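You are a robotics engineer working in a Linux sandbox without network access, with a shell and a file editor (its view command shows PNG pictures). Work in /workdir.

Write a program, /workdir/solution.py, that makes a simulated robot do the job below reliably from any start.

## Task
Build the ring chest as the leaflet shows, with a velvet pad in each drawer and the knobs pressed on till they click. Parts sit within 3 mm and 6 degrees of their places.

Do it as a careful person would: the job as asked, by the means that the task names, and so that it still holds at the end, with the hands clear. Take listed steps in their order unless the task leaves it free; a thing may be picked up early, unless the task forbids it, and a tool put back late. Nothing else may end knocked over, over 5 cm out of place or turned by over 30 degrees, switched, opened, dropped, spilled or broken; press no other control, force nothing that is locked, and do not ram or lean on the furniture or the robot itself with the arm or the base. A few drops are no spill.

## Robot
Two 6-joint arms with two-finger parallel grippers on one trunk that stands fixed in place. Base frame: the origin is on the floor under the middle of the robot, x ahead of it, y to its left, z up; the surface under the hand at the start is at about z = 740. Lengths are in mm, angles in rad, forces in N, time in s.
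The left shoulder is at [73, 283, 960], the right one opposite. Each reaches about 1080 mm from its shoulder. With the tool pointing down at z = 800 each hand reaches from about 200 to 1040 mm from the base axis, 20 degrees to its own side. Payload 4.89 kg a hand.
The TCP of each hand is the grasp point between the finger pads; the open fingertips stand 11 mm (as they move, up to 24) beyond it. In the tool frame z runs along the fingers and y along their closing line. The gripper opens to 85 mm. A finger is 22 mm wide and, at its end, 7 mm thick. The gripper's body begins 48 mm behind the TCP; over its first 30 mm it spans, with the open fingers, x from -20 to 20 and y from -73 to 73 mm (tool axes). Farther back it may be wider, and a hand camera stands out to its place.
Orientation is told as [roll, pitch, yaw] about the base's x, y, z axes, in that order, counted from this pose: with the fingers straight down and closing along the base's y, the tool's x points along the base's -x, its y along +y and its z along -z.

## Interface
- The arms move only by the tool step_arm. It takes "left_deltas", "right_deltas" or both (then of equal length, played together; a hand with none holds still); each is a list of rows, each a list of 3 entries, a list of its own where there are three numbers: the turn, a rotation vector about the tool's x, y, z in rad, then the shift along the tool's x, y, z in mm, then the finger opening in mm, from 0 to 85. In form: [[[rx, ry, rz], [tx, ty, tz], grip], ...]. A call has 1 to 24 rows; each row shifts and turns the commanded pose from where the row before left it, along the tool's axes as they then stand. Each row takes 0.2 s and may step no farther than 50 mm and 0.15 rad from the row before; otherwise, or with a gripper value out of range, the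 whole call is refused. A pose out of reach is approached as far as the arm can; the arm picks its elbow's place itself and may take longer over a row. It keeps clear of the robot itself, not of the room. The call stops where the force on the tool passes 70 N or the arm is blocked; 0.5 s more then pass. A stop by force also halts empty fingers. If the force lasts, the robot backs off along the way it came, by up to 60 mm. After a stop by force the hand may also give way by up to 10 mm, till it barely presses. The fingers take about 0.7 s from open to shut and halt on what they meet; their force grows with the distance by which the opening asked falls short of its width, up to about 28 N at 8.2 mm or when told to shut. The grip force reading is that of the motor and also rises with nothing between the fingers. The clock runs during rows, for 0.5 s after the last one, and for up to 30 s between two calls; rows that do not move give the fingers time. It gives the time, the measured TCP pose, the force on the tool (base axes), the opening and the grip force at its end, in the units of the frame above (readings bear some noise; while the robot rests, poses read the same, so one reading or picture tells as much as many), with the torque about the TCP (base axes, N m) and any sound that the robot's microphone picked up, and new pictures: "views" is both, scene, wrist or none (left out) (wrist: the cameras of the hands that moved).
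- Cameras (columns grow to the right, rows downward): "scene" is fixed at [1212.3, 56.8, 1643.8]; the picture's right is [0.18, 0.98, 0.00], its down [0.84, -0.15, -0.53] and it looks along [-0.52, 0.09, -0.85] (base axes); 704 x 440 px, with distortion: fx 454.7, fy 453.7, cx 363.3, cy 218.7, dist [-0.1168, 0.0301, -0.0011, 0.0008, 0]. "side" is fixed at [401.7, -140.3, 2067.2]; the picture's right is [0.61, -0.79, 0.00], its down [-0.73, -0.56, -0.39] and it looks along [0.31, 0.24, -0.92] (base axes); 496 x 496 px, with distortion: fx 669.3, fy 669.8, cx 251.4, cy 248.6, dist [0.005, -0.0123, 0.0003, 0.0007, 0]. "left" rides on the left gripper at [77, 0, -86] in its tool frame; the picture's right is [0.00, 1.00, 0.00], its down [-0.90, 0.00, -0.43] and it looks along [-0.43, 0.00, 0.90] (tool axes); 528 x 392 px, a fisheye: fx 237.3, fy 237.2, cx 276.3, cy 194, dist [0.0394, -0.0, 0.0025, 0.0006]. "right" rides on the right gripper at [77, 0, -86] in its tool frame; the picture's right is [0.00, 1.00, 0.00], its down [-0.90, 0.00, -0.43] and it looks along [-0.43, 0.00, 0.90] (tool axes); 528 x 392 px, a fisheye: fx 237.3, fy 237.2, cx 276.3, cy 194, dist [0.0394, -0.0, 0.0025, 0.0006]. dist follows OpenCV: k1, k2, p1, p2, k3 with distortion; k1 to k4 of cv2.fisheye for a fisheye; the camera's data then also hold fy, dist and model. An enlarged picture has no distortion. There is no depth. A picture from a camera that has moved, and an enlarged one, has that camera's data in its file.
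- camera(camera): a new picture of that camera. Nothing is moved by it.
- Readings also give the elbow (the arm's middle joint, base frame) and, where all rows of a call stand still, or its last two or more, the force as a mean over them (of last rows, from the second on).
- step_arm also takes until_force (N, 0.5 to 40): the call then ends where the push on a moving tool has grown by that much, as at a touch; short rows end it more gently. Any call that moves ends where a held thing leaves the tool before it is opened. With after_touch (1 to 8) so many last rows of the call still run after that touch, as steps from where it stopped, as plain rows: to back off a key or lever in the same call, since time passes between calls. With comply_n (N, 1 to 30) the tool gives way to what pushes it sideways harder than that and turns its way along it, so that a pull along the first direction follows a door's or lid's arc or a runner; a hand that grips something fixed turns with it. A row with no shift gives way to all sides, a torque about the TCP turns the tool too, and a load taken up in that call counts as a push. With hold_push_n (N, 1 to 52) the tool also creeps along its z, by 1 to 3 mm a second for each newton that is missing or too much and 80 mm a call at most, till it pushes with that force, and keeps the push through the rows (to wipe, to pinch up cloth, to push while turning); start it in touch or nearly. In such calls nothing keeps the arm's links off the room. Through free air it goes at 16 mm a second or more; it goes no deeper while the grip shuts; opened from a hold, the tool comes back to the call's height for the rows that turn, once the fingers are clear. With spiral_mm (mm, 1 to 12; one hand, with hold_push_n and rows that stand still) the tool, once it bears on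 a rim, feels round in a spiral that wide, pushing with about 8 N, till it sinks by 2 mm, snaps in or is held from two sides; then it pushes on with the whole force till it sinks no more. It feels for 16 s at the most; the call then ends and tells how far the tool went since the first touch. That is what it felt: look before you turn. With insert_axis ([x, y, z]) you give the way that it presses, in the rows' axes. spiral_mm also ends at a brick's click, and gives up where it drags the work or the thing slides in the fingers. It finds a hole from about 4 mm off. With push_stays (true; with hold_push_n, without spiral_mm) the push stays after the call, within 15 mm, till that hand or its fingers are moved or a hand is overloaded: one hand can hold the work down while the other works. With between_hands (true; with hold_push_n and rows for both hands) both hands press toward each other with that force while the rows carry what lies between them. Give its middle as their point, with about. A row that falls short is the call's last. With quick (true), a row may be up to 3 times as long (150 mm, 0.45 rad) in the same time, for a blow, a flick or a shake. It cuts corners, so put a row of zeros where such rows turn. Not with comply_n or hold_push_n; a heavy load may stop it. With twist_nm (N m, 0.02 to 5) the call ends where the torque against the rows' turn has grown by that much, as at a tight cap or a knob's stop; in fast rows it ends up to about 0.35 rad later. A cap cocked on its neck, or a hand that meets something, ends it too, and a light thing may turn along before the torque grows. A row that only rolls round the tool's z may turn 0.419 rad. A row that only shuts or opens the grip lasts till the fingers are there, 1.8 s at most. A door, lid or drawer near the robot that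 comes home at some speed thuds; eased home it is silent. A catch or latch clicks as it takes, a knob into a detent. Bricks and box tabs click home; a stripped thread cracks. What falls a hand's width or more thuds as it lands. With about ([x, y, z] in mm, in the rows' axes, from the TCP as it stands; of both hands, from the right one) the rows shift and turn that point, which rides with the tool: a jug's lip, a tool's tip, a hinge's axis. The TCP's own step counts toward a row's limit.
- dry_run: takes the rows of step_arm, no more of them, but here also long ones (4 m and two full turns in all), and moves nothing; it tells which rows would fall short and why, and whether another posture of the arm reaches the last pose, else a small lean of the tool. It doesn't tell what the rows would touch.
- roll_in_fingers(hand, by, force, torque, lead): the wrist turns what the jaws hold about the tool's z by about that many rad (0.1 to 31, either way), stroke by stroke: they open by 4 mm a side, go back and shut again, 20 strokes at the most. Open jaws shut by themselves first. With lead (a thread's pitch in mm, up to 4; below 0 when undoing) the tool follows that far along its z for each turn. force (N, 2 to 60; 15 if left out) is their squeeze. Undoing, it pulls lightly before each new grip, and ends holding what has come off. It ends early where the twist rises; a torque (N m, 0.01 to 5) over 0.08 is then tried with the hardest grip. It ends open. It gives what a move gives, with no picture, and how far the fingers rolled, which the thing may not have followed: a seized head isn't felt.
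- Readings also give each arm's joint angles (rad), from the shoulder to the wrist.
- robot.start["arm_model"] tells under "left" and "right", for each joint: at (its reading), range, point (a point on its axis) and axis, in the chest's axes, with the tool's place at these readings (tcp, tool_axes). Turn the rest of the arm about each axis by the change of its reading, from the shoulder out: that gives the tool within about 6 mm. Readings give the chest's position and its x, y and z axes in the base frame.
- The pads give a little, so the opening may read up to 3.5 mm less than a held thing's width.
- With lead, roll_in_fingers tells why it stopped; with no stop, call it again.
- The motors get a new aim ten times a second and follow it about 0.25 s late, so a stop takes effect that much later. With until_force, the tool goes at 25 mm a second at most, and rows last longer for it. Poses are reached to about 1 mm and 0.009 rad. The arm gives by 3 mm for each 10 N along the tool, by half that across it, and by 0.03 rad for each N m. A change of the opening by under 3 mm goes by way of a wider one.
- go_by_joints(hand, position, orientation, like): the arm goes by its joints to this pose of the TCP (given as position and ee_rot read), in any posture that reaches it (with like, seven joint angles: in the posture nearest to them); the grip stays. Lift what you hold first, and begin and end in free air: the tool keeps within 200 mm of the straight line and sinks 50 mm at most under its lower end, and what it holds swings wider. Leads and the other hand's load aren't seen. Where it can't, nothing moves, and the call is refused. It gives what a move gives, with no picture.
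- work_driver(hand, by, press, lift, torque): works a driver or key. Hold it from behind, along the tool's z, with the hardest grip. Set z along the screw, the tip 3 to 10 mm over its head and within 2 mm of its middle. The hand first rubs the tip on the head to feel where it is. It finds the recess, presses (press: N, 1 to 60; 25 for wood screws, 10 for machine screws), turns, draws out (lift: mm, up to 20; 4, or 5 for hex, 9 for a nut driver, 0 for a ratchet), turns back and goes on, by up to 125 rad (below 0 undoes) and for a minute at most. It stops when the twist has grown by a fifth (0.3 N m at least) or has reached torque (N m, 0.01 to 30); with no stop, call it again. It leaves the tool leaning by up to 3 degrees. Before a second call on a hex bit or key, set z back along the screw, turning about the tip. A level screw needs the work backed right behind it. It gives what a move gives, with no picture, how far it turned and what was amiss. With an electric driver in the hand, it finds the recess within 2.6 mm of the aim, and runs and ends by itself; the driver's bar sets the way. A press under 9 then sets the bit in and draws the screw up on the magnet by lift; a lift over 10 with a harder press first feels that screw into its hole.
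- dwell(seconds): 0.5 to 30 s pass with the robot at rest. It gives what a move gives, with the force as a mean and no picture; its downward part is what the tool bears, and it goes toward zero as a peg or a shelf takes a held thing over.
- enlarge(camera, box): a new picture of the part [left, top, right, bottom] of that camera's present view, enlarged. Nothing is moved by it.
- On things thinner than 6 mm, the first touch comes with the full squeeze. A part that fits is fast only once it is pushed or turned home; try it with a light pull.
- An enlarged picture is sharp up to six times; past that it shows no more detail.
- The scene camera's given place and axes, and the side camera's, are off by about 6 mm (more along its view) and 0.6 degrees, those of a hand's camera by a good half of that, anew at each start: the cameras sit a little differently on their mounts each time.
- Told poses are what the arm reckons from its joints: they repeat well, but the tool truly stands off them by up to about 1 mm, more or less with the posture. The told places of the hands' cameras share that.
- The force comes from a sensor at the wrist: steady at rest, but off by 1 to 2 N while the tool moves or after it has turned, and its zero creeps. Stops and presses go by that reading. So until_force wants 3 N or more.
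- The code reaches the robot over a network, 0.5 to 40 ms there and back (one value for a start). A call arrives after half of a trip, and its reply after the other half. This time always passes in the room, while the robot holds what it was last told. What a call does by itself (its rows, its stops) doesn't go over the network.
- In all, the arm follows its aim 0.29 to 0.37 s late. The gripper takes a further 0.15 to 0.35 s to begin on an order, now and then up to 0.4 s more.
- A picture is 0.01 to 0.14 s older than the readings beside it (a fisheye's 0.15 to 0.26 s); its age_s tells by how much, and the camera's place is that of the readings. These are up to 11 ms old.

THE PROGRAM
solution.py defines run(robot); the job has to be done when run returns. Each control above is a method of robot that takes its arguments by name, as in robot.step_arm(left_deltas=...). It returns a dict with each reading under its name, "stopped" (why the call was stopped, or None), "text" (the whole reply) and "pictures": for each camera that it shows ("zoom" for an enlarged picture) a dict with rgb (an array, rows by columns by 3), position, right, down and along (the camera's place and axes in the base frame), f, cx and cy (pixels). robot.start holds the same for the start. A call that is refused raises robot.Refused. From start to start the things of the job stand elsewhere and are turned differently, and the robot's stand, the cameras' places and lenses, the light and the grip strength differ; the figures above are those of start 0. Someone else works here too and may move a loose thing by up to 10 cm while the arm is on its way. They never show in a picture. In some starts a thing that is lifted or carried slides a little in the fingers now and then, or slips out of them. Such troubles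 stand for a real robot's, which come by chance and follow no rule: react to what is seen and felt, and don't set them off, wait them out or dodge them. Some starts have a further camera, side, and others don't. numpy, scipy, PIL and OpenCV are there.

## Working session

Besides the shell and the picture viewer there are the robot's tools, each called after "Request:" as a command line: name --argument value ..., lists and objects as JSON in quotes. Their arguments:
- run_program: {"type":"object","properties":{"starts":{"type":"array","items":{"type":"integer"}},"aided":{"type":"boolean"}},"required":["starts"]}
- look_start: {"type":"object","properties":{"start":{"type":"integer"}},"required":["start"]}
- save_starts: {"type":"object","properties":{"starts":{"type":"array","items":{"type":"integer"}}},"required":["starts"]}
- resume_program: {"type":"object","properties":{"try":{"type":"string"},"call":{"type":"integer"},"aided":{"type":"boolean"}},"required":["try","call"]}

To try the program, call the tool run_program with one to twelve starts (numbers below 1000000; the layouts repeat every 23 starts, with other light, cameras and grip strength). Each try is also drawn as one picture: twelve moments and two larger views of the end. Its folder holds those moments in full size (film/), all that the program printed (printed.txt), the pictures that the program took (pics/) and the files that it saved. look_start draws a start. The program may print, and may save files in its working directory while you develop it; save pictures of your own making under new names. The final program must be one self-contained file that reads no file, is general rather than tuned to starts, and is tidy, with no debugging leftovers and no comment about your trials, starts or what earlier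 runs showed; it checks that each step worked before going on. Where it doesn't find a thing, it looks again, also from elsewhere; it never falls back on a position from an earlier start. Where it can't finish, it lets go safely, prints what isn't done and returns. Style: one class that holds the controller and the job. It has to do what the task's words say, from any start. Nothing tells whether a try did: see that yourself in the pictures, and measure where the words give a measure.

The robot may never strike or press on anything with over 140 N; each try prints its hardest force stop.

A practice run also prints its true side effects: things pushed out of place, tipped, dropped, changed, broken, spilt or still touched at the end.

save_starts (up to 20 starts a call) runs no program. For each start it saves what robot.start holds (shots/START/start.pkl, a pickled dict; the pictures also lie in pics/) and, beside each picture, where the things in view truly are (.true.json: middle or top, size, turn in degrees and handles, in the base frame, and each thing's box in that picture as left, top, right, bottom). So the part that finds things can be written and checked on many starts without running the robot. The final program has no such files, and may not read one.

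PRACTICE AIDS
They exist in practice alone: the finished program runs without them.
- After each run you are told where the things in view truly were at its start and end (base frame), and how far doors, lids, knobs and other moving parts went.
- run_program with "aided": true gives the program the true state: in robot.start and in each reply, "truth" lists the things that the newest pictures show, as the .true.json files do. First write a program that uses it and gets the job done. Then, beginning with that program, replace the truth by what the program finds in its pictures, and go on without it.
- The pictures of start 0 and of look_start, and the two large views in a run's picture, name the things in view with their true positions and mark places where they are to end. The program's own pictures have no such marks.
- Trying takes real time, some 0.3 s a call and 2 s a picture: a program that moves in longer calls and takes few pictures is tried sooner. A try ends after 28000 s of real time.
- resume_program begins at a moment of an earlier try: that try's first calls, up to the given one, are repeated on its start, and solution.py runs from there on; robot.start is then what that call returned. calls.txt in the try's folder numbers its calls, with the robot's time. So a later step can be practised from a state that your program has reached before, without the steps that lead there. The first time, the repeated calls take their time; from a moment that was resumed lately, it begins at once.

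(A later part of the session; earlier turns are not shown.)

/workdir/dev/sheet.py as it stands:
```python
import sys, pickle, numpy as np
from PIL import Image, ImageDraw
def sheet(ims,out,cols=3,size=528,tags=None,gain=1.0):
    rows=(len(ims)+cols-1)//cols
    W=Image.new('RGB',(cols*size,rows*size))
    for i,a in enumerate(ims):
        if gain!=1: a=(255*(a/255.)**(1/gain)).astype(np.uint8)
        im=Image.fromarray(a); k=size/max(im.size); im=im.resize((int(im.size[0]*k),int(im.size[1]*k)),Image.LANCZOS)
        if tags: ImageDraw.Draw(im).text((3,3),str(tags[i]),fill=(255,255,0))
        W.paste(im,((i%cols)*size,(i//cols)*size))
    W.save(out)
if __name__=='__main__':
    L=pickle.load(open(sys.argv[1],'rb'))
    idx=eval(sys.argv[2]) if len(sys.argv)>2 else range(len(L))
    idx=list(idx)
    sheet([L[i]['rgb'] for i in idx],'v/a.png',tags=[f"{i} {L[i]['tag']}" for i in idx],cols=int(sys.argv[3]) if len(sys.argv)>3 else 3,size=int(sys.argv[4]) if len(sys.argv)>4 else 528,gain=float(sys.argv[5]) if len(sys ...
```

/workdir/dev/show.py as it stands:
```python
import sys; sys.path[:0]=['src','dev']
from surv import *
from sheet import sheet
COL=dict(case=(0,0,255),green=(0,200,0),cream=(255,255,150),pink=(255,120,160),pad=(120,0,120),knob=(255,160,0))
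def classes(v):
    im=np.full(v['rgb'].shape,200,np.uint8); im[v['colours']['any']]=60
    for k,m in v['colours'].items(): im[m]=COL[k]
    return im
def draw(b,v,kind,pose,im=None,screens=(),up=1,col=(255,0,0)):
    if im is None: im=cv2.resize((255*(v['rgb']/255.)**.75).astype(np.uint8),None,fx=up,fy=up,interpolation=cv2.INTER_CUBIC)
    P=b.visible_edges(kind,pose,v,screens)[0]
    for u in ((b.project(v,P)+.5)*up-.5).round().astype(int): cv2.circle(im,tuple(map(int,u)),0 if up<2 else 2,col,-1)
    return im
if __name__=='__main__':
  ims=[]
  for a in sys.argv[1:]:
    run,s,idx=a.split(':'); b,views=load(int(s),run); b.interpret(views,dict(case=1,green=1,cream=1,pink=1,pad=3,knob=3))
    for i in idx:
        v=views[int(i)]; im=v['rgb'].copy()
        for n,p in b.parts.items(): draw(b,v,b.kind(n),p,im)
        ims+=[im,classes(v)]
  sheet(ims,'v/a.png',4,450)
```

```bash
cd /workdir; for s in 74 75 76 77 78 79 80 81 82 83 84 85; do echo "$s: $(grep spiral runs/035_start$s/printed.txt | sed 's/.*spiral//; s/ s .*//' | tr '\n' ' ') $(grep -E 'Trouble' runs/035_start$s/printed.txt | uniq -c | tr -s ' ' | tr '\n' ';' | cut -c1-600)"; done; grep -nE "=====|Trouble|survey|pick|put|share|fit" runs/035_start79/printed.txt | cut -c1-210 | sed -n 10,40p
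```

```text
74:   1 Trouble: the fingers didn't close on the pad 1; 2 Trouble: there is no clear way for the left hand; 4 Trouble: the green drawer isn't seen in its slot; 1 Trouble: the knob 0 slipped out of the fingers; 2 Trouble: the cream drawer isn't seen in its slot;
75:  
76:   1 Trouble: the knob 0 slipped out of the fingers;
77:  [14.64 -0.08 -0.68] 12.7  
78:   1 Trouble: the knob 1 slipped out of the fingers;
79:   20 Trouble: the case has been moved;
80:   1 Trouble: the pad 1 isn't where it was seen;
81:   1 Trouble: the pad 1 isn't where it was seen;
82:  [39.74 -0.28  0.22] 12.7  
83:  [44.26  0.73 -0.07] 12.6  
84:  [42.99  0.02 -0.3 ] 12.6   1 Trouble: the fingers didn't close on the knob 1;
85:  
12:#38 t=77.7 survey [12, 15] case(807,-191,-72) green(686,113,-10) cream(821,364,-8) pink(945,280,-4) pad0(675,-228,16) pad1(897,-30,-3) pad2(920,-250,84) knob0(761,-40,-0) knob1(757,141,-0) knob2(929,-99,-0) 
13:#38 t=77.7 ===== the pad in the green drawer 106
14:#38 t=77.7 pick left pad 1 [892.91 -30.16 769.2   -2.56  12.    -0.  ]
15:#42 t=90.5   fit10 pad 1 [16] match 0.82 d [ 0.53 -2.3   0.31] [ 0.  -0.  -0.9]
18:#48 t=102.8   fit11 pad [17] match 0.83 d [ 0.86 -0.14 -0.13] [ 0.13 -0.07  0.1 ]
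19:#48 t=102.8   fit12 green [17] match 0.77 d [-0.76 -0.46 -0.14] [0.   0.   0.08]
21:#51 t=110.0   fit13 pad [18] match 0.87 d [-0.25  0.01  0.43] [0.09 0.   0.15]
23:#55 t=116.4   fit14 green [19] match 0.85 d [ 0.11  0.29 -0.1 ] [ 0.    0.   -0.01]
24:#55 t=116.4   fit15 pad [19] match 0.69 d [-0.17 -0.3   0.56] [-0.34  0.23  0.18]
25:#66 t=137.7 survey [20, 23] case(807,-191,-72) green(686,113,-10) cream(821,364,-8) pink(945,279,-3) pad0(676,-227,16) pad1(920,-250,84) knob0(761,-40,0) knob1(757,141,-0) knob2(934,-98,-0) {'green'}
26:#66 t=137.7 ===== the green drawer in the case 188
27:#69 t=148.7   fit17 case [24] match 0.96 d [1.4  2.51 0.51] [ 0.08 -0.16 -0.86]
28:#69 t=148.7 pick left green [659.09 117.74 764.87  -9.79  25.     0.  ]
29:#72 t=153.6   fit18 green [25] match 0.90 d [-0.56  0.14  0.18] [ 0.  -0.   0.1]
33:#83 t=182.4   fit19 case [26] match 0.72 d [-0.52 -0.76 -0.29] [-0.    0.    0.57]
34:Trouble: the case has been moved
35:#86 t=191.4 put left [685.26 113.37 740.12  -9.69   0.     0.  ]
37:#102 t=227.4 survey [27, 30] case(807,-191,-72) green(683,111,-8) cream(821,364,-8) pink(945,279,-3) pad0(676,-228,16) pad1(920,-250,84) knob0(761,-40,-0) knob1(934,-99,-0) knob2(757,140,-0) {'green'}
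38:#102 t=227.4 ===== the green drawer in the case 290
39:#105 t=238.2   fit21 case [31] match 0.98 d [1.21 2.28 0.29] [ 0.05 -0.13 -0.85]
40:#105 t=238.2 pick right green [655.77 114.76 758.87  -8.47  25.    -0.  ]
41:#109 t=249.7   fit22 green [32] match 0.83 d [ 2.51  3.47 -0.27] [-0.   -0.   -0.02]
44:#113 t=256.2 put right [680.   120.   739.94  -8.47  -0.     0.  ]
46:#119 t=269.1 pick left green [653.2  123.99 764.94  -8.47  25.    -0.  ]
47:#122 t=274.2   fit23 green [33] match 0.90 d [-0.75  0.15  0.02] [ 0.   -0.   -0.91]
51:#133 t=303.4   fit24 case [34] match 0.73 d [-0.16 -0.61 -0.27] [-0.    0.    0.64]
52:Trouble: the case has been moved
53:#136 t=312.4 put left [679.28 120.26 739.96  -9.38   0.     0.  ]
55:#152 t=349.4 survey [35, 38] case(807,-191,-72) green(676,117,-8) cream(821,364,-8) pink(945,279,-3) pad0(675,-228,16) pad1(920,-250,84) knob0(761,-40,0) knob1(757,140,-0) knob2(933,-100,0) {'green'}
56:#152 t=349.4 ===== the green drawer in the case 416
57:#155 t=360.4   fit26 case [39] match 0.99 d [1.05 2.36 0.4 ] [ 0.04 -0.13 -1.1 ]
```

```bash
cd /workdir; sed -n 1,11p runs/035_start79/printed.txt | cut -c1-200; sed -n 30,34p runs/035_start79/printed.txt | cut -c1-200; grep -h "mount" runs/03[135]*/printed.txt | sed 's/.*level//' | awk '{print $1}' | sort -n | tr '\n' ' '; echo; grep -nE "=====|Trouble|share|proud|put" runs/035_start74/printed.txt | cut -c1-150 | sed -n 1,60p
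```

```text
#10 t=17.3 survey [0, 3] case(809,-191,-72) green(684,114,-10) cream(817,364,-9) pink(940,277,-4) pad0(672,-225,15) pad1(896,-32,-4) pad2(919,-252,83) knob0(760,-39,0) knob1(929,-103,0) knob2(753,141,
#19 t=39.0   fit1 drawer [4] match 0.93 d [ 0.63  2.45 -3.61] [-0.15 -0.01  0.22]
#19 t=39.0   fit2 drawer [5] match 0.89 d [-0.28 -0.37 -4.37] [ 0.02 -0.11  0.12]
#19 t=39.0   fit3 drawer [6] match 0.86 d [-0.5 -3.2 -3.4] [ 0.02 -0.01  0.22]
#19 t=39.0   fit4 drawer [7] match 0.98 d [-2.95  0.18 -2.01] [-0.05  0.03  0.2 ]
#19 t=39.0   mount [-74.58  -0.34  90.48] [-0.84  4.64 -1.08] [ 0.03  0.34 -0.24] level 739.94
#28 t=58.0   fit5 pad [8] match 0.69 d [-1.34 -1.46 -3.07] [-0.09  0.25  0.06]
#28 t=58.0   fit6 pad [9] match 0.85 d [-1.48 -0.49 -2.76] [-0.17  0.06  0.  ]
#28 t=58.0   fit7 pad [10] match 0.78 d [-3.22 -0.63 -3.12] [ 0.11 -0.04  0.11]
#28 t=58.0   fit8 pad [11] match 0.49 d [ 0.11 -0.67 -3.12] [-0.07 -0.13  0.15]
#28 t=58.0   mount [-79.12  -2.96  82.71] [-3.62 -3.29  1.74] [-0.3   0.81 -0.76] level 734.25
#74 t=157.3    touch left short [ 0.25  0.44 -0.36] F [1.6, 0.4, 0.2] False 
#76 t=160.5     lifted, width 58.0 True
#81 t=178.7    touch right short [ 1.69 -0.04 10.25] F [0.1, -0.3, 1.1] True [0.1, 0.8, -2.0]
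#83 t=182.4   fit19 case [26] match 0.72 d [-0.52 -0.76 -0.29] [-0.    0.    0.57]
Trouble: the case has been moved
734.25 738.67 738.71 738.80 739.06 739.18 739.20 739.22 739.25 739.25 739.32 739.36 739.38 739.44 739.46 739.47 739.49 739.52 739.52 739.54 739.57 739.57 739.58 739.58 739.66 739.69 739.69 739.70 739.72 739.74 739.75 739.76 739.77 739.79 739.80 739.83 739.83 739.90 739.91 739.92 739.94 739.98 739.99 739.99 740.02 740.02 740.02 740.06 740.09 740.12 740.13 740.13 740.16 740.17 740.17 740.17 740.18 740.26 740.36 740.40 740.47 740.48 740.53 740.55 740.58 740.80 740.86 740.91 740.98 741.16 741.24 741.33 
13:#38 t=78.2 ===== the pad in the green drawer 105
17:Trouble: the fingers didn't close on the pad 1
19:#58 t=119.5 ===== the pad in the green drawer 153
34:#90 t=187.2 ===== the green drawer in the case 235
39:#97 t=225.0 put left [860.    60.   739.03 -60.    -0.     0.  ]
57:#137 t=310.7   proud 0.2 green
59:#147 t=331.3 ===== the pad in the cream drawer 421
64:#155 t=350.1 put left [950.   120.   738.8  -76.52  -0.     0.  ]
65:Trouble: there is no clear way for the left hand
66:#155 t=350.1 put left [990.72  51.84 738.73 -77.21  -0.    -0.  ]
67:Trouble: there is no clear way for the left hand
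71:#172 t=395.9 ===== the pad in the cream drawer 488
76:#179 t=415.8 put right [ 770.   -270.    738.8   -27.81   -0.      0.  ]
90:#213 t=489.4 ===== the cream drawer in the case 595
107:#247 t=568.0   proud 0.5 cream
110:#247 t=568.0   proud 0.2 green
112:#257 t=589.9 ===== the pad in the pink drawer 725
117:#264 t=609.0 put left [800.   100.   739.62 -30.    -0.     0.  ]
123:#276 t=634.3 put right [950.    90.   738.8  -31.14  -0.     0.  ]
137:#309 t=700.3 ===== the pink drawer in the case 867
154:#344 t=779.7   proud 0.3 pink
157:#344 t=779.7   proud 0.5 cream
160:#344 t=779.7   proud 0.3 green
162:#354 t=804.9 ===== the knob on the green drawer 1037
166:#357 t=815.0   proud -0.7 pink
169:#357 t=815.0   proud -0.5 cream
172:#357 t=815.0   proud -0.5 green
181:#374 t=865.6     share green left 0.87
188:#382 t=878.7     share green left 0.87
189:Trouble: the green drawer isn't seen in its slot
190:#385 t=889.3 put left [ 850.98 -226.02  738.83  180.      0.      0.  ]
193:#403 t=933.7 ===== the knob on the green drawer 1238
197:#406 t=943.2   proud -1.2 pink
200:#406 t=943.2   proud -1.5 cream
203:#406 t=943.2   proud 0.2 green
212:#423 t=993.0     share green left 0.87
219:#432 t=1008.5     share green left 0.89
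220:Trouble: the green drawer isn't seen in its slot
221:#435 t=1019.3 put left [ 851.31 -225.26  738.83 -180.     -0.      0.  ]
224:#453 t=1063.9 ===== the knob on the green drawer 1431
228:#456 t=1073.3   proud -1.1 pink
231:#456 t=1073.3   proud -1.4 cream
234:#456 t=1073.3   proud 0.3 green
243:#473 t=1122.7     share green left 0.88
244:Trouble: the green drawer isn't seen in its slot
245:#476 t=1134.7 put left [ 850.54 -225.25  738.85 -180.     -0.      0.  ]
248:#494 t=1179.2 ===== the knob on the green drawer 1573
252:#497 t=1188.6   proud -1.0 pink
255:#497 t=1188.6   proud -1.4 cream
258:#497 t=1188.6   proud 0.3 green
267:#514 t=1238.2     share green left 0.84
274:#523 t=1254.1     share green left 0.86
275:Trouble: the green drawer isn't seen in its slot
276:#526 t=1264.7 put left [ 850.82 -224.89  738.79 -180.     -0.      0.  ]
279:#544 t=1308.8 ===== the knob on the green drawer 1752
283:#547 t=1318.2   proud -1.1 pink
286:#547 t=1318.2   proud -1.5 cream
289:#547 t=1318.2   proud 0.2 green
295:Trouble: the knob 0 slipped out of the fingers
297:#568 t=1373.7 ===== the knob on the green drawer 1825
```

```bash
cd /workdir; sed -n 173,189p runs/035_start74/printed.txt | cut -c1-170; echo; sed -n 236,244p runs/035_start74/printed.txt | cut -c1-170; OMP_NUM_THREADS=1 python3 dev/rep.py '035_start79' 5 6 7 8
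```

```text
#357 t=815.0 pick left knob 0 [ 840.17 -225.38  765.76 -180.    -50.      0.  ]
#361 t=831.8   fit83 knob [86] match 1.00 d [ 0.07 -0.06  0.02] [ 0. -0. -0.]
#363 t=835.1    touch left short [-0.18 -0.22  0.52] F [0.0, 0.2, 0.2] False 
#365 t=837.9     lifted, width 14.9 True
#371 t=862.0    touch right short [ 4.49  0.67 11.13] F [0.5, -0.3, 1.1] True [1.3, -1.1, 2.3]
#373 t=865.6   fit84 case [87] match 0.76 d [0.64 0.83 0.01] [ 0.   -0.    0.65]
#374 t=865.6   fit85 case [88] match 0.87 d [ 6.86  0.43 -0.04] [-0.   -0.   -0.11]
#374 t=865.6   fit86 green [88] match 0.50 d [-5.24 -0.01 -0.05] [-0.   -0.    0.03]
#374 t=865.6     share green left 0.87
#376 t=869.9   fit87 knob [89] match 0.80 d [-0.18  1.39 -0.29] [ 0.32  0.1  -0.3 ]
#377 t=873.4   settled 1 [ 0.04  0.12 -0.47] [-0.08  0.18 -0.03]
#378 t=873.4   fit88 knob [90] match 0.83 d [-0.01 -0.04 -0.02] [-0.02 -0.05  0.01]
#379 t=875.5    touch left short [-6.2   0.31  5.26] F [0.1, -0.3, -0.5] True [3.1, -2.7, 15.1]
#382 t=878.7   fit89 case [91] match 0.68 d [ 3.65 -0.29  0.28] [ 0.    0.   -0.21]
#382 t=878.7   fit90 green [91] match 0.40 d [-0.15 -0.07 -0.  ] [ 0.   -0.    0.03]
#382 t=878.7     share green left 0.87
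Trouble: the green drawer isn't seen in its slot

#460 t=1089.1   fit115 knob [108] match 1.00 d [-0.03 -0.03  0.05] [0. 0. 0.]
#462 t=1092.4    touch left short [-0.25  0.35  0.39] F [-0.1, 0.0, 0.1] False 
#464 t=1095.2     lifted, width 14.9 True
#470 t=1119.1    touch right short [ 3.31 -0.75 10.78] F [-0.2, 0.0, 1.3] True [1.2, -0.2, 2.7]
#472 t=1122.7   fit116 case [109] match 0.77 d [2.47 0.12 0.07] [ 0.   -0.   -0.99]
#473 t=1122.7   fit117 case [110] match 0.75 d [12.01 -0.45  0.31] [-0.    0.   -0.11]
#473 t=1122.7   fit118 green [110] match 0.29 d [-1.43  0.1  -0.02] [-0.   -0.   -0.04]
#473 t=1122.7     share green left 0.88
Trouble: the green drawer isn't seen in its slot
```

View /workdir/v/a.png

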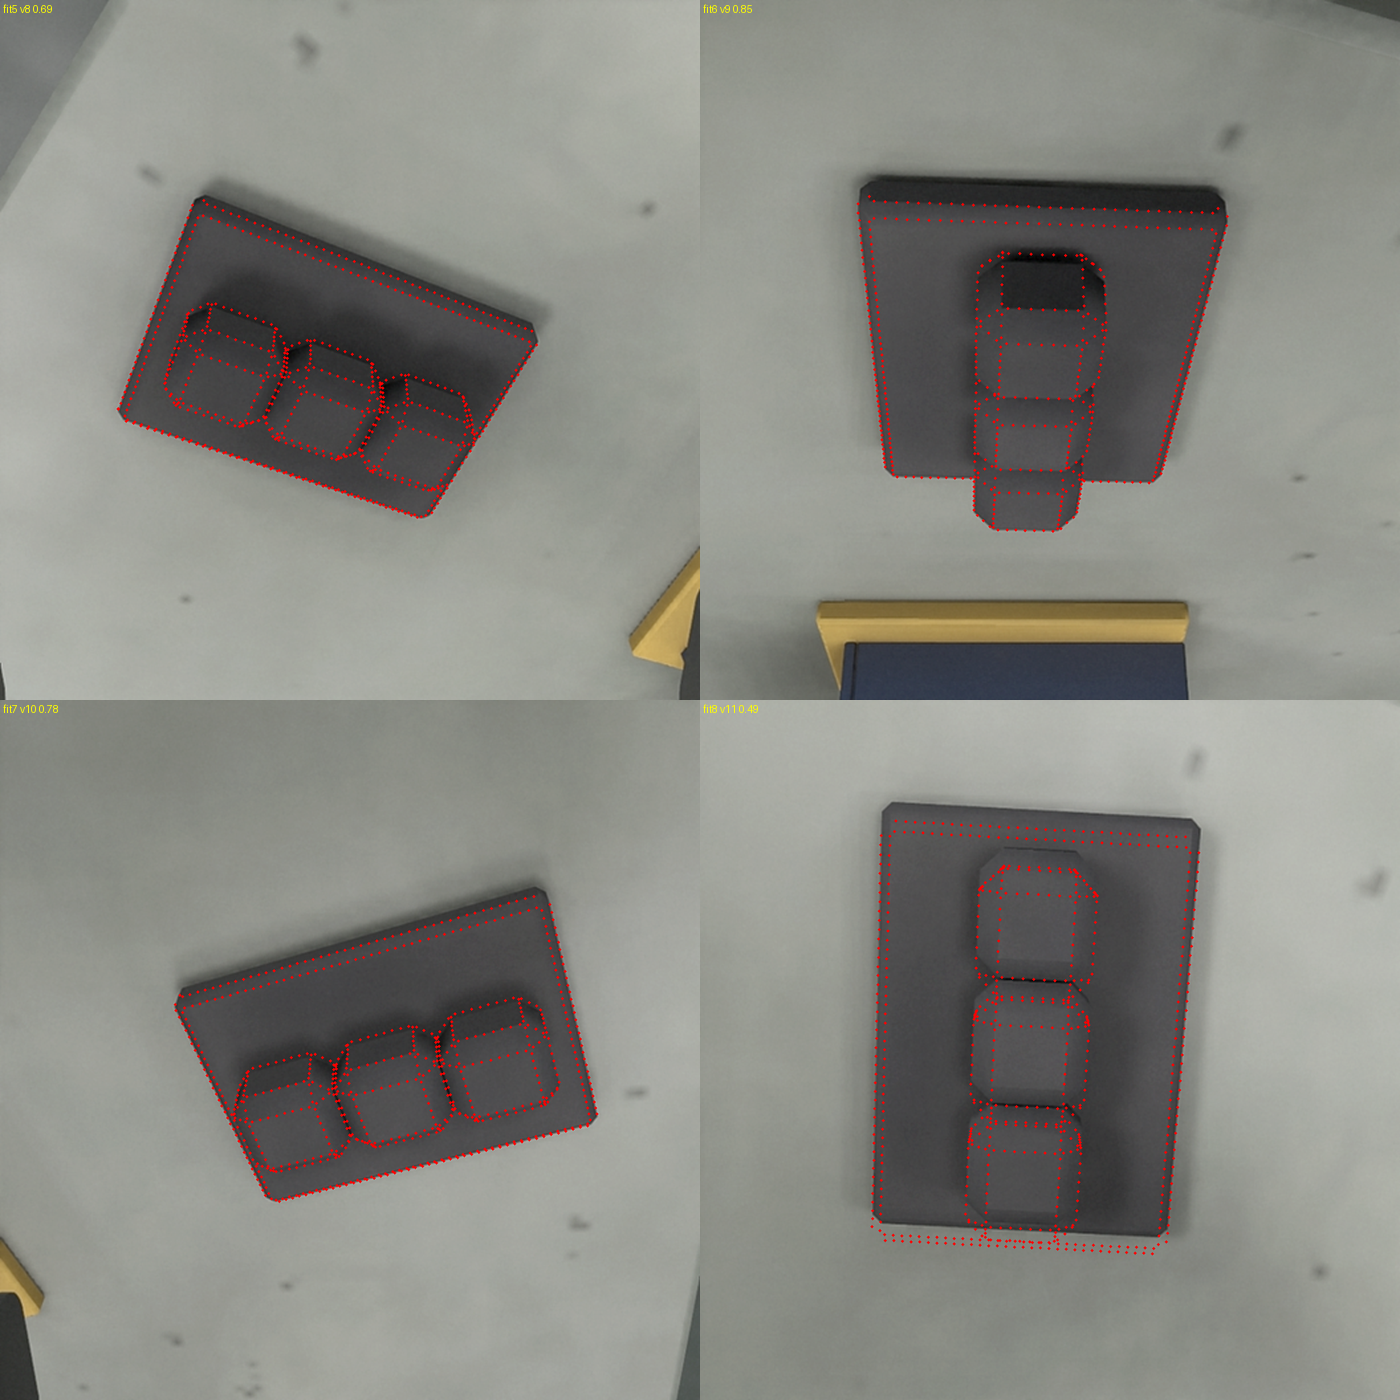

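```bash
cd /workdir; sed -n 1,420p src/main.py
```

```text
"""Builds the ring chest: a pad in each drawer, the drawers in the case, the knobs on.

Poses are 4 x 4 matrices in mm, angles in degrees. A part's origin is the middle of its
underside, and its x points from the front to the back. A hand's origin is its TCP, its y
the closing line and its z the way back to the wrist. A block is a box, given as the map
from the cube -1..1 onto it.
"""
import contextlib
import itertools

import cv2
import numpy as np
from numpy.linalg import inv, norm
from scipy.ndimage import gaussian_filter1d
from scipy.optimize import least_squares
from scipy.sparse.csgraph import dijkstra
from scipy.spatial import ConvexHull, KDTree
from scipy.spatial.transform import Rotation


def frame(x=0.0, y=0.0, z=0.0, heading=0.0, tilt=0.0, roll=0.0):
    """A pose, or an array of poses. A positive tilt lifts the x axis."""
    values = np.stack(np.broadcast_arrays(x, y, z, roll, np.negative(tilt), heading), -1)
    flat = values.reshape(-1, 6).astype(float)
    poses = np.tile(np.eye(4), (len(flat), 1, 1))
    poses[:, :3, :3] = Rotation.from_euler("xyz", flat[:, 3:], degrees=True).as_matrix()
    poses[:, :3, 3] = flat[:, :3]
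    return poses.reshape(values.shape[:-1] + (4, 4))


def coordinates(pose):
    """The arguments of frame that give this pose."""
    roll, pitch, heading = Rotation.from_matrix(pose[:3, :3]).as_euler("xyz", degrees=True)
    return np.array([*pose[:3, 3], heading, -pitch, roll])


def heading_of(pose):
    """The heading of a pose whose y is level, however it is tilted."""
    return np.degrees(np.arctan2(-pose[0, 1], pose[1, 1]))


def twist(motion):
    """The pose made by a rotation vector in rad and a shift."""
    pose = np.eye(4)
    pose[:3, :3] = Rotation.from_rotvec(motion[:3]).as_matrix()
    pose[:3, 3] = motion[3:]
    return pose


def turn_of(pose):
    return Rotation.from_matrix(pose[:3, :3]).as_rotvec()


def apply(pose, points):
    return points @ np.swapaxes(pose[..., :3, :3], -1, -2) + pose[..., None, :3, 3]


def unit(vectors):
    return vectors / (norm(vectors, axis=-1, keepdims=True) + 1e-12)


def lattice(x0, x1, y0, y1, spacing):
    x, y = np.mgrid[x0:x1:spacing, y0:y1:spacing]
    return np.stack([x, y, 0.0 * x], -1)


def block(x0, x1, y0, y1, z0, z1):
    box = np.diag([abs(x1 - x0) / 2, abs(y1 - y0) / 2, abs(z1 - z0) / 2, 1.0])
    box[:3, 3] = (x0 + x1) / 2, (y0 + y1) / 2, (z0 + z1) / 2
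    return box


def swell(blocks, margin):
    grown = np.array(blocks, float).reshape(-1, 4, 4)
    grown[:, :3, :3] *= 1 + margin / norm(grown[:, :3, :3], axis=1, keepdims=True)
    return grown


def gaps(first, second):
    """For each of the first blocks, a lower bound of its distance to the second, at most 20 mm."""
    first, second = np.reshape(first, (-1, 4, 4)), np.reshape(second, (-1, 4, 4))
    apart = second[None, :, :3, 3] - first[:, None, :3, 3]
    spans = abs(first[:, None, :3, :3]).sum(3) + abs(second[None, :, :3, :3]).sum(3)
    i, j = np.nonzero((abs(apart) - spans).max(2) < 20)
    a, b = first[i, :3, :3], second[j, :3, :3]
    rows_a, rows_b = a.swapaxes(1, 2), b.swapaxes(1, 2)
    skew = np.cross(rows_a[:, :, None], rows_b[:, None]).reshape(-1, 9, 3)
    axes = unit(np.concatenate([rows_a, rows_b, skew], 1))
    free = abs(axes @ apart[i, j, :, None])[..., 0] - abs(axes @ a).sum(2) - abs(axes @ b).sum(2)
    least = np.full(len(first), 20.0)
    np.minimum.at(least, i, free.max(1))
    return least


def underside(blocks):
    """The height of each block's lowest corner."""
    return blocks[..., 2, 3] - abs(blocks[..., 2, :3]).sum(-1)


def hidden(eye, points, blocks):
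    """Which points lie in or behind one of the blocks."""
    into = inv(blocks)
    start = apply(into, eye[None])
    ray = apply(into, points) - start + 1e-12
    low, high = (-1 - start) / ray, (1 - start) / ray
    enter, leave = np.minimum(low, high).max(2), np.maximum(low, high).min(2)
    return ((enter < leave) & (enter < 1) & (leave > 0)).any(0)


def slab(x0, x1, y0, y1, z0, z1, bevel):
    """The corners of a box with bevelled edges."""
    box = block(x0, x1, y0, y1, z0, z1)
    return np.vstack([box[:3, 3] + CUBE * (box.diagonal()[:3] - bevel * (1 - axis))
                      for axis in np.eye(3)])


def lathe(*profile):
    """The corners of a solid of revolution, from pairs of radius and height."""
    angles = np.linspace(0, 2 * np.pi, 36, endpoint=False)
    return np.array([[r * np.cos(a), r * np.sin(a), z] for r, z in profile for a in angles])


CUBE = np.array(list(itertools.product((-1.0, 1.0), repeat=3)))
FILLED_CUBE = np.array(list(itertools.product(np.linspace(-1, 1, 9), repeat=3)))
TOOL = np.diag([-1.0, 1.0, -1.0, 1.0])
DOWN = np.array([0.0, 0.0, -1.0])
SIDES = {"left": 1, "right": -1}
OTHER = {"left": "right", "right": "left"}

# The leaflet's drawers from the bottom up, and each one's place in the case.
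SLOTS = {"green": frame(-4.1, 0, 6.0), "cream": frame(-4.1, 0, 40.4), "pink": frame(-4.1, 0, 74.8)}
PAD_SEAT = frame(z=3.0)
KNOB_SEAT = frame(-39.0, 0, 15.0, tilt=90)
LID_TOP = 111.2

WALL = ((0, 3), (2.5, 3), (2.5, 29), (1.5, 30), (0, 30))
SOLIDS = {
    "case": [slab(-43.5, 43.5, -43, 43, 0, 6, 1), slab(-43.5, 40.5, -37, 37, 106.2, LID_TOP, 1),
             slab(-43.5, 34.9, -32.7, -29.7, 6, 106.2, 0.5),
             slab(-43.5, 34.9, 29.7, 32.7, 6, 106.2, 0.5),
             slab(34.9, 37.9, -32.7, 32.7, 6, 106.2, 0.5),
             slab(-43.5, 34.9, -29.7, 29.7, 37.4, 40.4, 0.5),
             slab(-43.5, 34.9, -29.7, 29.7, 71.8, 74.8, 0.5)],
    "drawer": [slab(-39, 39, -29, 29, 0, 3, 0.5)]
    + [np.array([(x, s * (29 - d), z) for x in (-39, 39) for d, z in WALL]) for s in (-1, 1)]
    + [np.array([(s * (39 - d), y, z) for y in (-26.5, 26.5) for d, z in WALL]) for s in (-1, 1)]
    + [apply(KNOB_SEAT, lathe((2, 0), (2, 5), (1, 6)))],
    "pad": [slab(-35.7, 35.7, -25.7, 25.7, 0, 7, 1.6)]
    + [slab(x - 9.75, x + 9.75, -9, 9, 5.3, 22, 3.4) for x in (-20, 0, 20)],
    "knob": [lathe((6, 0), (6, 1.55), (4.6, 2.55)), lathe((4.6, 2.55), (4.6, 5)),
             lathe((4.6, 5), (7.5, 7), (7.5, 14), (6, 15.55))],
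}
BULK = {
    "case": np.array([block(-43.5, 43.5, -43, 43, 0, 6), block(-43.5, 40.5, -37, 37, 6, LID_TOP)]),
    "drawer": np.array([block(-39, 39, -29, 29, 0, 30), block(-45, -39, -2, 2, 13, 17)]),
    "pad": np.array([block(-35.7, 35.7, -25.7, 25.7, 0, 7), block(-30, 30, -9, 9, 7, 22)]),
    "knob": np.array([block(-7.5, 7.5, -7.5, 7.5, 0, 15.6)]),
}
WALLS = np.array([block(-39, -36.5, -29, 29, 0, 30), block(36.5, 39, -29, 29, 0, 30),
                  block(-39, 39, -29, -26.5, 0, 30), block(-39, 39, 26.5, 29, 0, 30)])
CORES = {"case": block(-42, 36, -31, 31, 2, 108), "drawer": block(-37, 37, -27, 27, 2, 28),
         "pad": block(-34, 34, -24, 24, 2, 5)}
FRONT = block(-39, -39, -24, 24, 5, 25)
FORECOURT = block(-140, 45, -48, 48, 0, 110)

# What the fingers close on, along a part's x and along its y.
WIDTHS = {"case": (84, 74), "drawer": (78, 58), "pad": (59.5, 18), "knob": (15, 15)}
# How much narrower they are told to close. Their full force would dent the case, and could
# squeeze a round knob out at speed.
SQUEEZE = {"case": 5, "drawer": 10, "pad": 10, "knob": 3.4}
# Hand poses in the part's frame.
DRAWER_GRIPS = [frame(-27.1, 0, 25.0, tilt=25), frame(-28.7, 0, 25.1, tilt=33)]
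PAD_GRIPS = [frame(0, 0, 33), frame(-4.4, 0, 34.8, tilt=12), frame(-9.5, 0, 35.4, tilt=24),
             frame(4.4, 0, 34.8, tilt=-12)]
KNOB_GRIPS = [frame(11.3, 0, 26.4, tilt=-50)]
# Where the hands look at the table from, as x, y and tilt: at first, and if a part is missing.
LOOKOUTS = [{"left": [(790, 190, 8), (790, 430, 8)], "right": [(790, -40, 8), (790, -280, 8)]},
            {"left": [(680, 120, 0), (850, 300, 0), (780, 560, 0)],
             "right": [(680, -60, 0), (850, -180, 0), (780, -480, 0)]}]
FRONT_VIEW = frame(-215, 0, 175, tilt=25) @ frame(77, 0, -86)
ORBIT = frame(heading=[-70, 0, 70, 0, 0, -55, 55], tilt=[10, 32, 10, -12, 0, 28, 28]) @ frame(z=90)
PUSH = frame(-60.2, 0, 30.3, tilt=30)
WORK = np.concatenate([frame([-95, -33]) @ DRAWER_GRIPS[0],
                       KNOB_SEAT @ frame([0, 24], 0, [0, 18]) @ KNOB_GRIPS[0]])
GRIPS = {
    "case": [frame(heading=h) @ frame(0, 0, 108.7, tilt=t)
             for t in (0, 15, 30, 42) for h in (0, 180)],
    "drawer": DRAWER_GRIPS + [frame(heading=h) @ frame(-t / 5, 0, 25, tilt=t)
                              for t in (0, 25) for h in (0, 180)],
    "pad": PAD_GRIPS + [frame(-14, 0, 35, tilt=38)] + [frame(heading=90) @ grip for grip in (
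        frame(0, 0, 28), frame(-6, 0, 30.5, tilt=20), frame(-11, 0, 30.7, tilt=38))],
    "knob": KNOB_GRIPS,
}
# A fallen knob's poses over the place of its head.
LYING = frame(z=7.5, tilt=90) @ frame(z=-10.5)
UPTURNED = frame(z=15.55, tilt=180)
# The ways to right it: how it rests and how it is to rest next, each with the fingertips' pose.
RIGHTING = [(LYING, frame(0, 0, 4.3, 0, 12), frame(), frame(-5.7, 0, 12.3, 0, -64)),
            (LYING, frame(0, 0, 4.3, 180, 12), LYING, frame(0, 0, 5.3, 180, 12)),
            (UPTURNED, frame(-7, 0, 11.5, 0, -60), LYING, frame(6.5, 0, 7.5, 180, 30))]
# Turns about a part's own z that leave it the same.
SYMMETRY = {"case": [0], "drawer": [0], "pad": [0, 180], "knob": range(0, 360, 15)}

# How far a fit may turn (rad) and shift (mm) a part, as standard deviations.
LOOSE = np.array([0.01, 0.01, 0.1, 10, 10, 10])
ON_TABLE = np.array([1e-6, 1e-6, 0.3, 10, 10, 0.3])
UNTURNED = np.array([1e-6, 1e-6, 1e-6, 10, 10, 0.3])
UPRIGHT = np.array([0.002, 0.002, 0.3, 10, 10, 2.0])
NUDGED = np.array([1e-4, 1e-4, 0.006, 3, 2, 0.4])
IN_HAND = np.array([0.006, 0.3, 0.006, 5, 0.3, 5])
PINCHED = np.array([0.006, 0.06, 0.006, 5, 0.3, 5])
IN_DRAWER = np.array([0.01, 0.01, 0.01, 0.5, 0.5, 0.4])
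IN_SLOT = np.array([0.001, 0.001, 0.01, 5, 0.7, 0.3])
ON_STUD = np.array([0.001, 0.001, 0.001, 0.5, 0.5, 0.5])
RESTRAINT = 0.004

# Sideways offsets in mm for one try after another at a stud.
MISSES = np.array([(0, 0), (0, 0), (0, 1), (0, -1), (1, 0), (-1, 0)])
NEARBY = frame([0, 8, -8, 0, 0], [0, 0, 0, 8, -8])
AWAY = frame(5000)
HOVER = 70.0
CARRY_HEIGHTS = (8, 20, 32, 46, 72, 100, 128)
MARGIN = 4.0
# The second hand's force on the lid in N, and the share of its height that the case gives per N.
LIGHT_HOLD, FIRM_HOLD = 9, 16
GIVE = 0.0013
PATIENCE = 12


def grip_from(rest, tips):
    """The grip on a knob that rests so, with the fingertips at this pose."""
    return inv(rest) @ tips @ frame(z=24)


def lowered(colour, force):
    """A drawer's place in the case, whose walls give a little under a force on the lid."""
    return frame(z=-GIVE * force * SLOTS[colour][2, 3]) @ SLOTS[colour]


class ChestBuilder:
    """The two arms, what their cameras have found, and the steps of the leaflet."""

    def __init__(self, robot):
        self.robot = robot
        self.reading = dict(robot.start)
        self.aim = {hand: self.pose(hand) for hand in SIDES}
        self.opening = {hand: 85.0 for hand in SIDES}
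        self.level = {hand: 740.0 for hand in SIDES}
        self.mount, self.base, self.gain, self.tint = {}, {}, {}, {}
        for hand in SIDES:
            picture = robot.start["pictures"][hand]
            camera = np.eye(4)
            axes = np.transpose([picture[key] for key in ("right", "down", "along")])
            camera[:3, :3] = Rotation.from_matrix(axes).as_matrix()
            camera[:3, 3] = picture["position"]
            self.mount[hand] = inv(self.pose(hand)) @ camera
            self.gain[hand] = 160 / np.percentile(picture["rgb"].mean(2), 75)
            self.base[hand] = np.add(robot.start["chest position"],
                                     robot.start["arm_model"][hand]["point"][0])
        self.edges = {}
        self.calibrated = set()
        self.parts = {}
        self.held = {}
        self.leaflet = np.zeros((0, 4, 4))
        self.table = None
        self.worker = None
        self.hold = 0
        self.filled, self.lined, self.shelved, self.closed, self.knobbed = (set() for _ in range(5))
        self.origin = {}

    # ------------------------------------------------------------------ the job

    def run(self):
        for _ in range(len(self.steps_left()) + PATIENCE):
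            if not self.steps_left():
                break
            try:
                self.survey()
                self.calibrate()
                self.take_step()
            except (RuntimeError, self.robot.Refused) as trouble:
                print("Trouble:", trouble)
            self.withdraw()
        for what, _, _ in self.steps_left():
            print("Not done:", what)

    def steps_left(self):
        """The leaflet's steps that are still to do, in its order."""
        steps = []
        for colour in SLOTS:
            if colour not in self.lined:
                steps.append((f"the pad in the {colour} drawer", self.line_drawer, colour))
            if colour not in self.closed:
                steps.append((f"the {colour} drawer in the case", self.shelve_drawer, colour))
        return steps + [(f"the knob on the {colour} drawer", self.mount_knob, colour)
                        for colour in SLOTS if colour not in self.knobbed]

    def take_step(self):
        if self.worker is None:
            side = sum(self.parts[colour][1, 3] for colour in SLOTS if colour in self.parts)
            self.worker = "left" if side >= 0 else "right"
        _, action, colour = self.steps_left()[0]
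        action(colour)

    def line_drawer(self, colour):
        """Lowers a pad into the drawer."""
        if colour in self.filled:
            self.check_lining(colour)
            return

        def seats(hand, grip):
            for seat in PAD_SEAT @ frame(heading=SYMMETRY["pad"]):
                poses = frame(z=[0, 35, HOVER]) @ self.part(colour) @ seat @ grip
                if self.is_clear(hand, poses, 23, skip=[colour]):
                    yield seat

        def suits(hand, grip):
            return bool(list(seats(hand, grip)))

        self.make_way(lambda: any(suits(hand, grip) for hand in SIDES for grip in PAD_GRIPS),
                      [colour])
        hand = self.fetch(self.loose("pad", self.parts[colour]), PAD_GRIPS, suits)
        seat = next(seats(hand, inv(self.held[hand][1])), None)
        if seat is None:
            raise RuntimeError("the pad can't be brought to the drawer")
        for beyond in (45, 25, 0):
            stand = self.carrying(hand, self.parts[colour] @ seat @ frame(beyond, 0, 42))
            if self.is_clear(hand, stand[None], 23, margin=8, travelling=True):
                break
        self.travel(hand, stand)
        view = self.look(hand, self.bulk(colour), self.load(hand))
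        self.check_held(hand, view)
        seat = self.locate(colour, view) @ seat
        self.align(hand, seat @ frame(z=32), [0, 0, 4], 0.8)
        self.move(hand, [frame(z=-33) @ self.aim[hand]], pace=4, until_force=4)
        height = (inv(seat) @ self.pose(hand) @ self.held[hand][1])[2, 3]
        if height > 9:
            self.move(hand, [frame(z=42 - height) @ self.aim[hand]])
            raise RuntimeError(f"the pad stopped {height:.0f} mm above the drawer's floor")
        self.release(hand, 23)
        self.move(hand, [frame(z=HOVER) @ self.aim[hand]])
        self.filled.add(colour)
        self.check_lining(colour, hand)

    def check_lining(self, colour, hand=None):
        """Looks whether the pad lies flat on the drawer's floor."""
        if hand is None:
            self.make_way(lambda: any(self.takers(colour)))
            hand, pose, grip = next(self.takers(colour))
            self.park(OTHER[hand])
            self.travel(hand, pose @ grip @ frame(z=HOVER), 85)
        view = self.look(hand, self.bulk(colour))
        drawer = self.locate(colour, view)
        if self.fit("pad", drawer @ PAD_SEAT, view, IN_DRAWER, 1.5, drawer @ WALLS)[1] < 0.3:
            raise RuntimeError(f"the pad doesn't lie flat in the {colour} drawer")
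        self.lined.add(colour)

    def shelve_drawer(self, colour):
        """Slides the drawer into its slot and pushes it home."""
        self.arrange_case()
        if colour not in self.shelved:
            self.insert_drawer(colour)
            self.push_home(colour, 35)
        self.close_drawers()

    def insert_drawer(self, colour):
        """Feels the drawer into its slot, carries it more than half way in, and lets it go."""
        self.look_at_front()
        hand = self.fetch([colour], DRAWER_GRIPS, lambda taker, grip: taker == self.worker)
        stand = self.carrying(hand, self.slot(colour) @ frame(-94, 0, -1.5))
        self.travel(hand, stand)
        self.hold_case(LIGHT_HOLD)
        for _ in range(4):
            view = self.look(hand, self.load(hand), self.bulk("case"))
            self.check_held(hand, view)
            inward = self.locate("case", view, NUDGED)[:3, 0]
            self.align(hand, self.slot(colour) @ frame(-82, 0, 0.4), -5 * inward, 0.4)
            ahead = frame(*47 * inward) @ self.aim[hand]
            self.move(hand, [ahead], pace=2.2, until_force=5)
            if inward @ (ahead - self.pose(hand))[:3, 3] > 36:
                self.press(hand, inward, 3, rest=3, spiral_mm=2)
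            if inward @ (ahead - self.pose(hand))[:3, 3] < 4:
                break
            self.move(hand, [frame(*-54 * inward) @ ahead, stand], pace=8, rest=3)
        else:
            raise RuntimeError(f"the {colour} drawer meets something on its way in")
        self.release(hand, 68)
        self.shelved.add(colour)
        self.move(hand, [frame(*-50 * inward) @ frame(z=6) @ self.aim[hand]])

    def push_home(self, colour, proud):
        """Pushes the drawer's front with the fingertips, one on each side of the stud."""
        before, home, after = self.slot(colour) @ frame([-proud - 24, 3, -30]) @ PUSH
        self.travel(self.worker, before, 26)
        self.hold_case(LIGHT_HOLD)
        self.move(self.worker, [home], pace=4, until_force=5)
        self.move(self.worker, [after])

    def close_drawers(self):
        """Looks whether the drawers are home with their knobs on, and pushes in any that isn't."""
        for _ in range(5):
            view = self.look_at_front()
            for colour in reversed([colour for colour in SLOTS if colour in self.shelved]):
                self.closed.discard(colour)
                proud = self.standing_out(colour, view)
                if proud > 1.8:
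                    self.push_home(colour, proud)
                    break
                self.closed.add(colour)
            else:
                return
        raise RuntimeError("a drawer doesn't go home")

    def standing_out(self, colour, view):
        """How far a drawer stands out of its slot. Also notes whether it has its knob."""
        home = self.slot(colour)
        drawer = self.locate_front(colour, view, home @ frame(-np.arange(0, 42, 4)), IN_SLOT, 2.5)
        if self.fit("knob", drawer @ KNOB_SEAT, view, ON_STUD, 1, self.insides())[1] < 0.55:
            self.knobbed.discard(colour)
        return -(inv(home) @ drawer)[0, 3]
```

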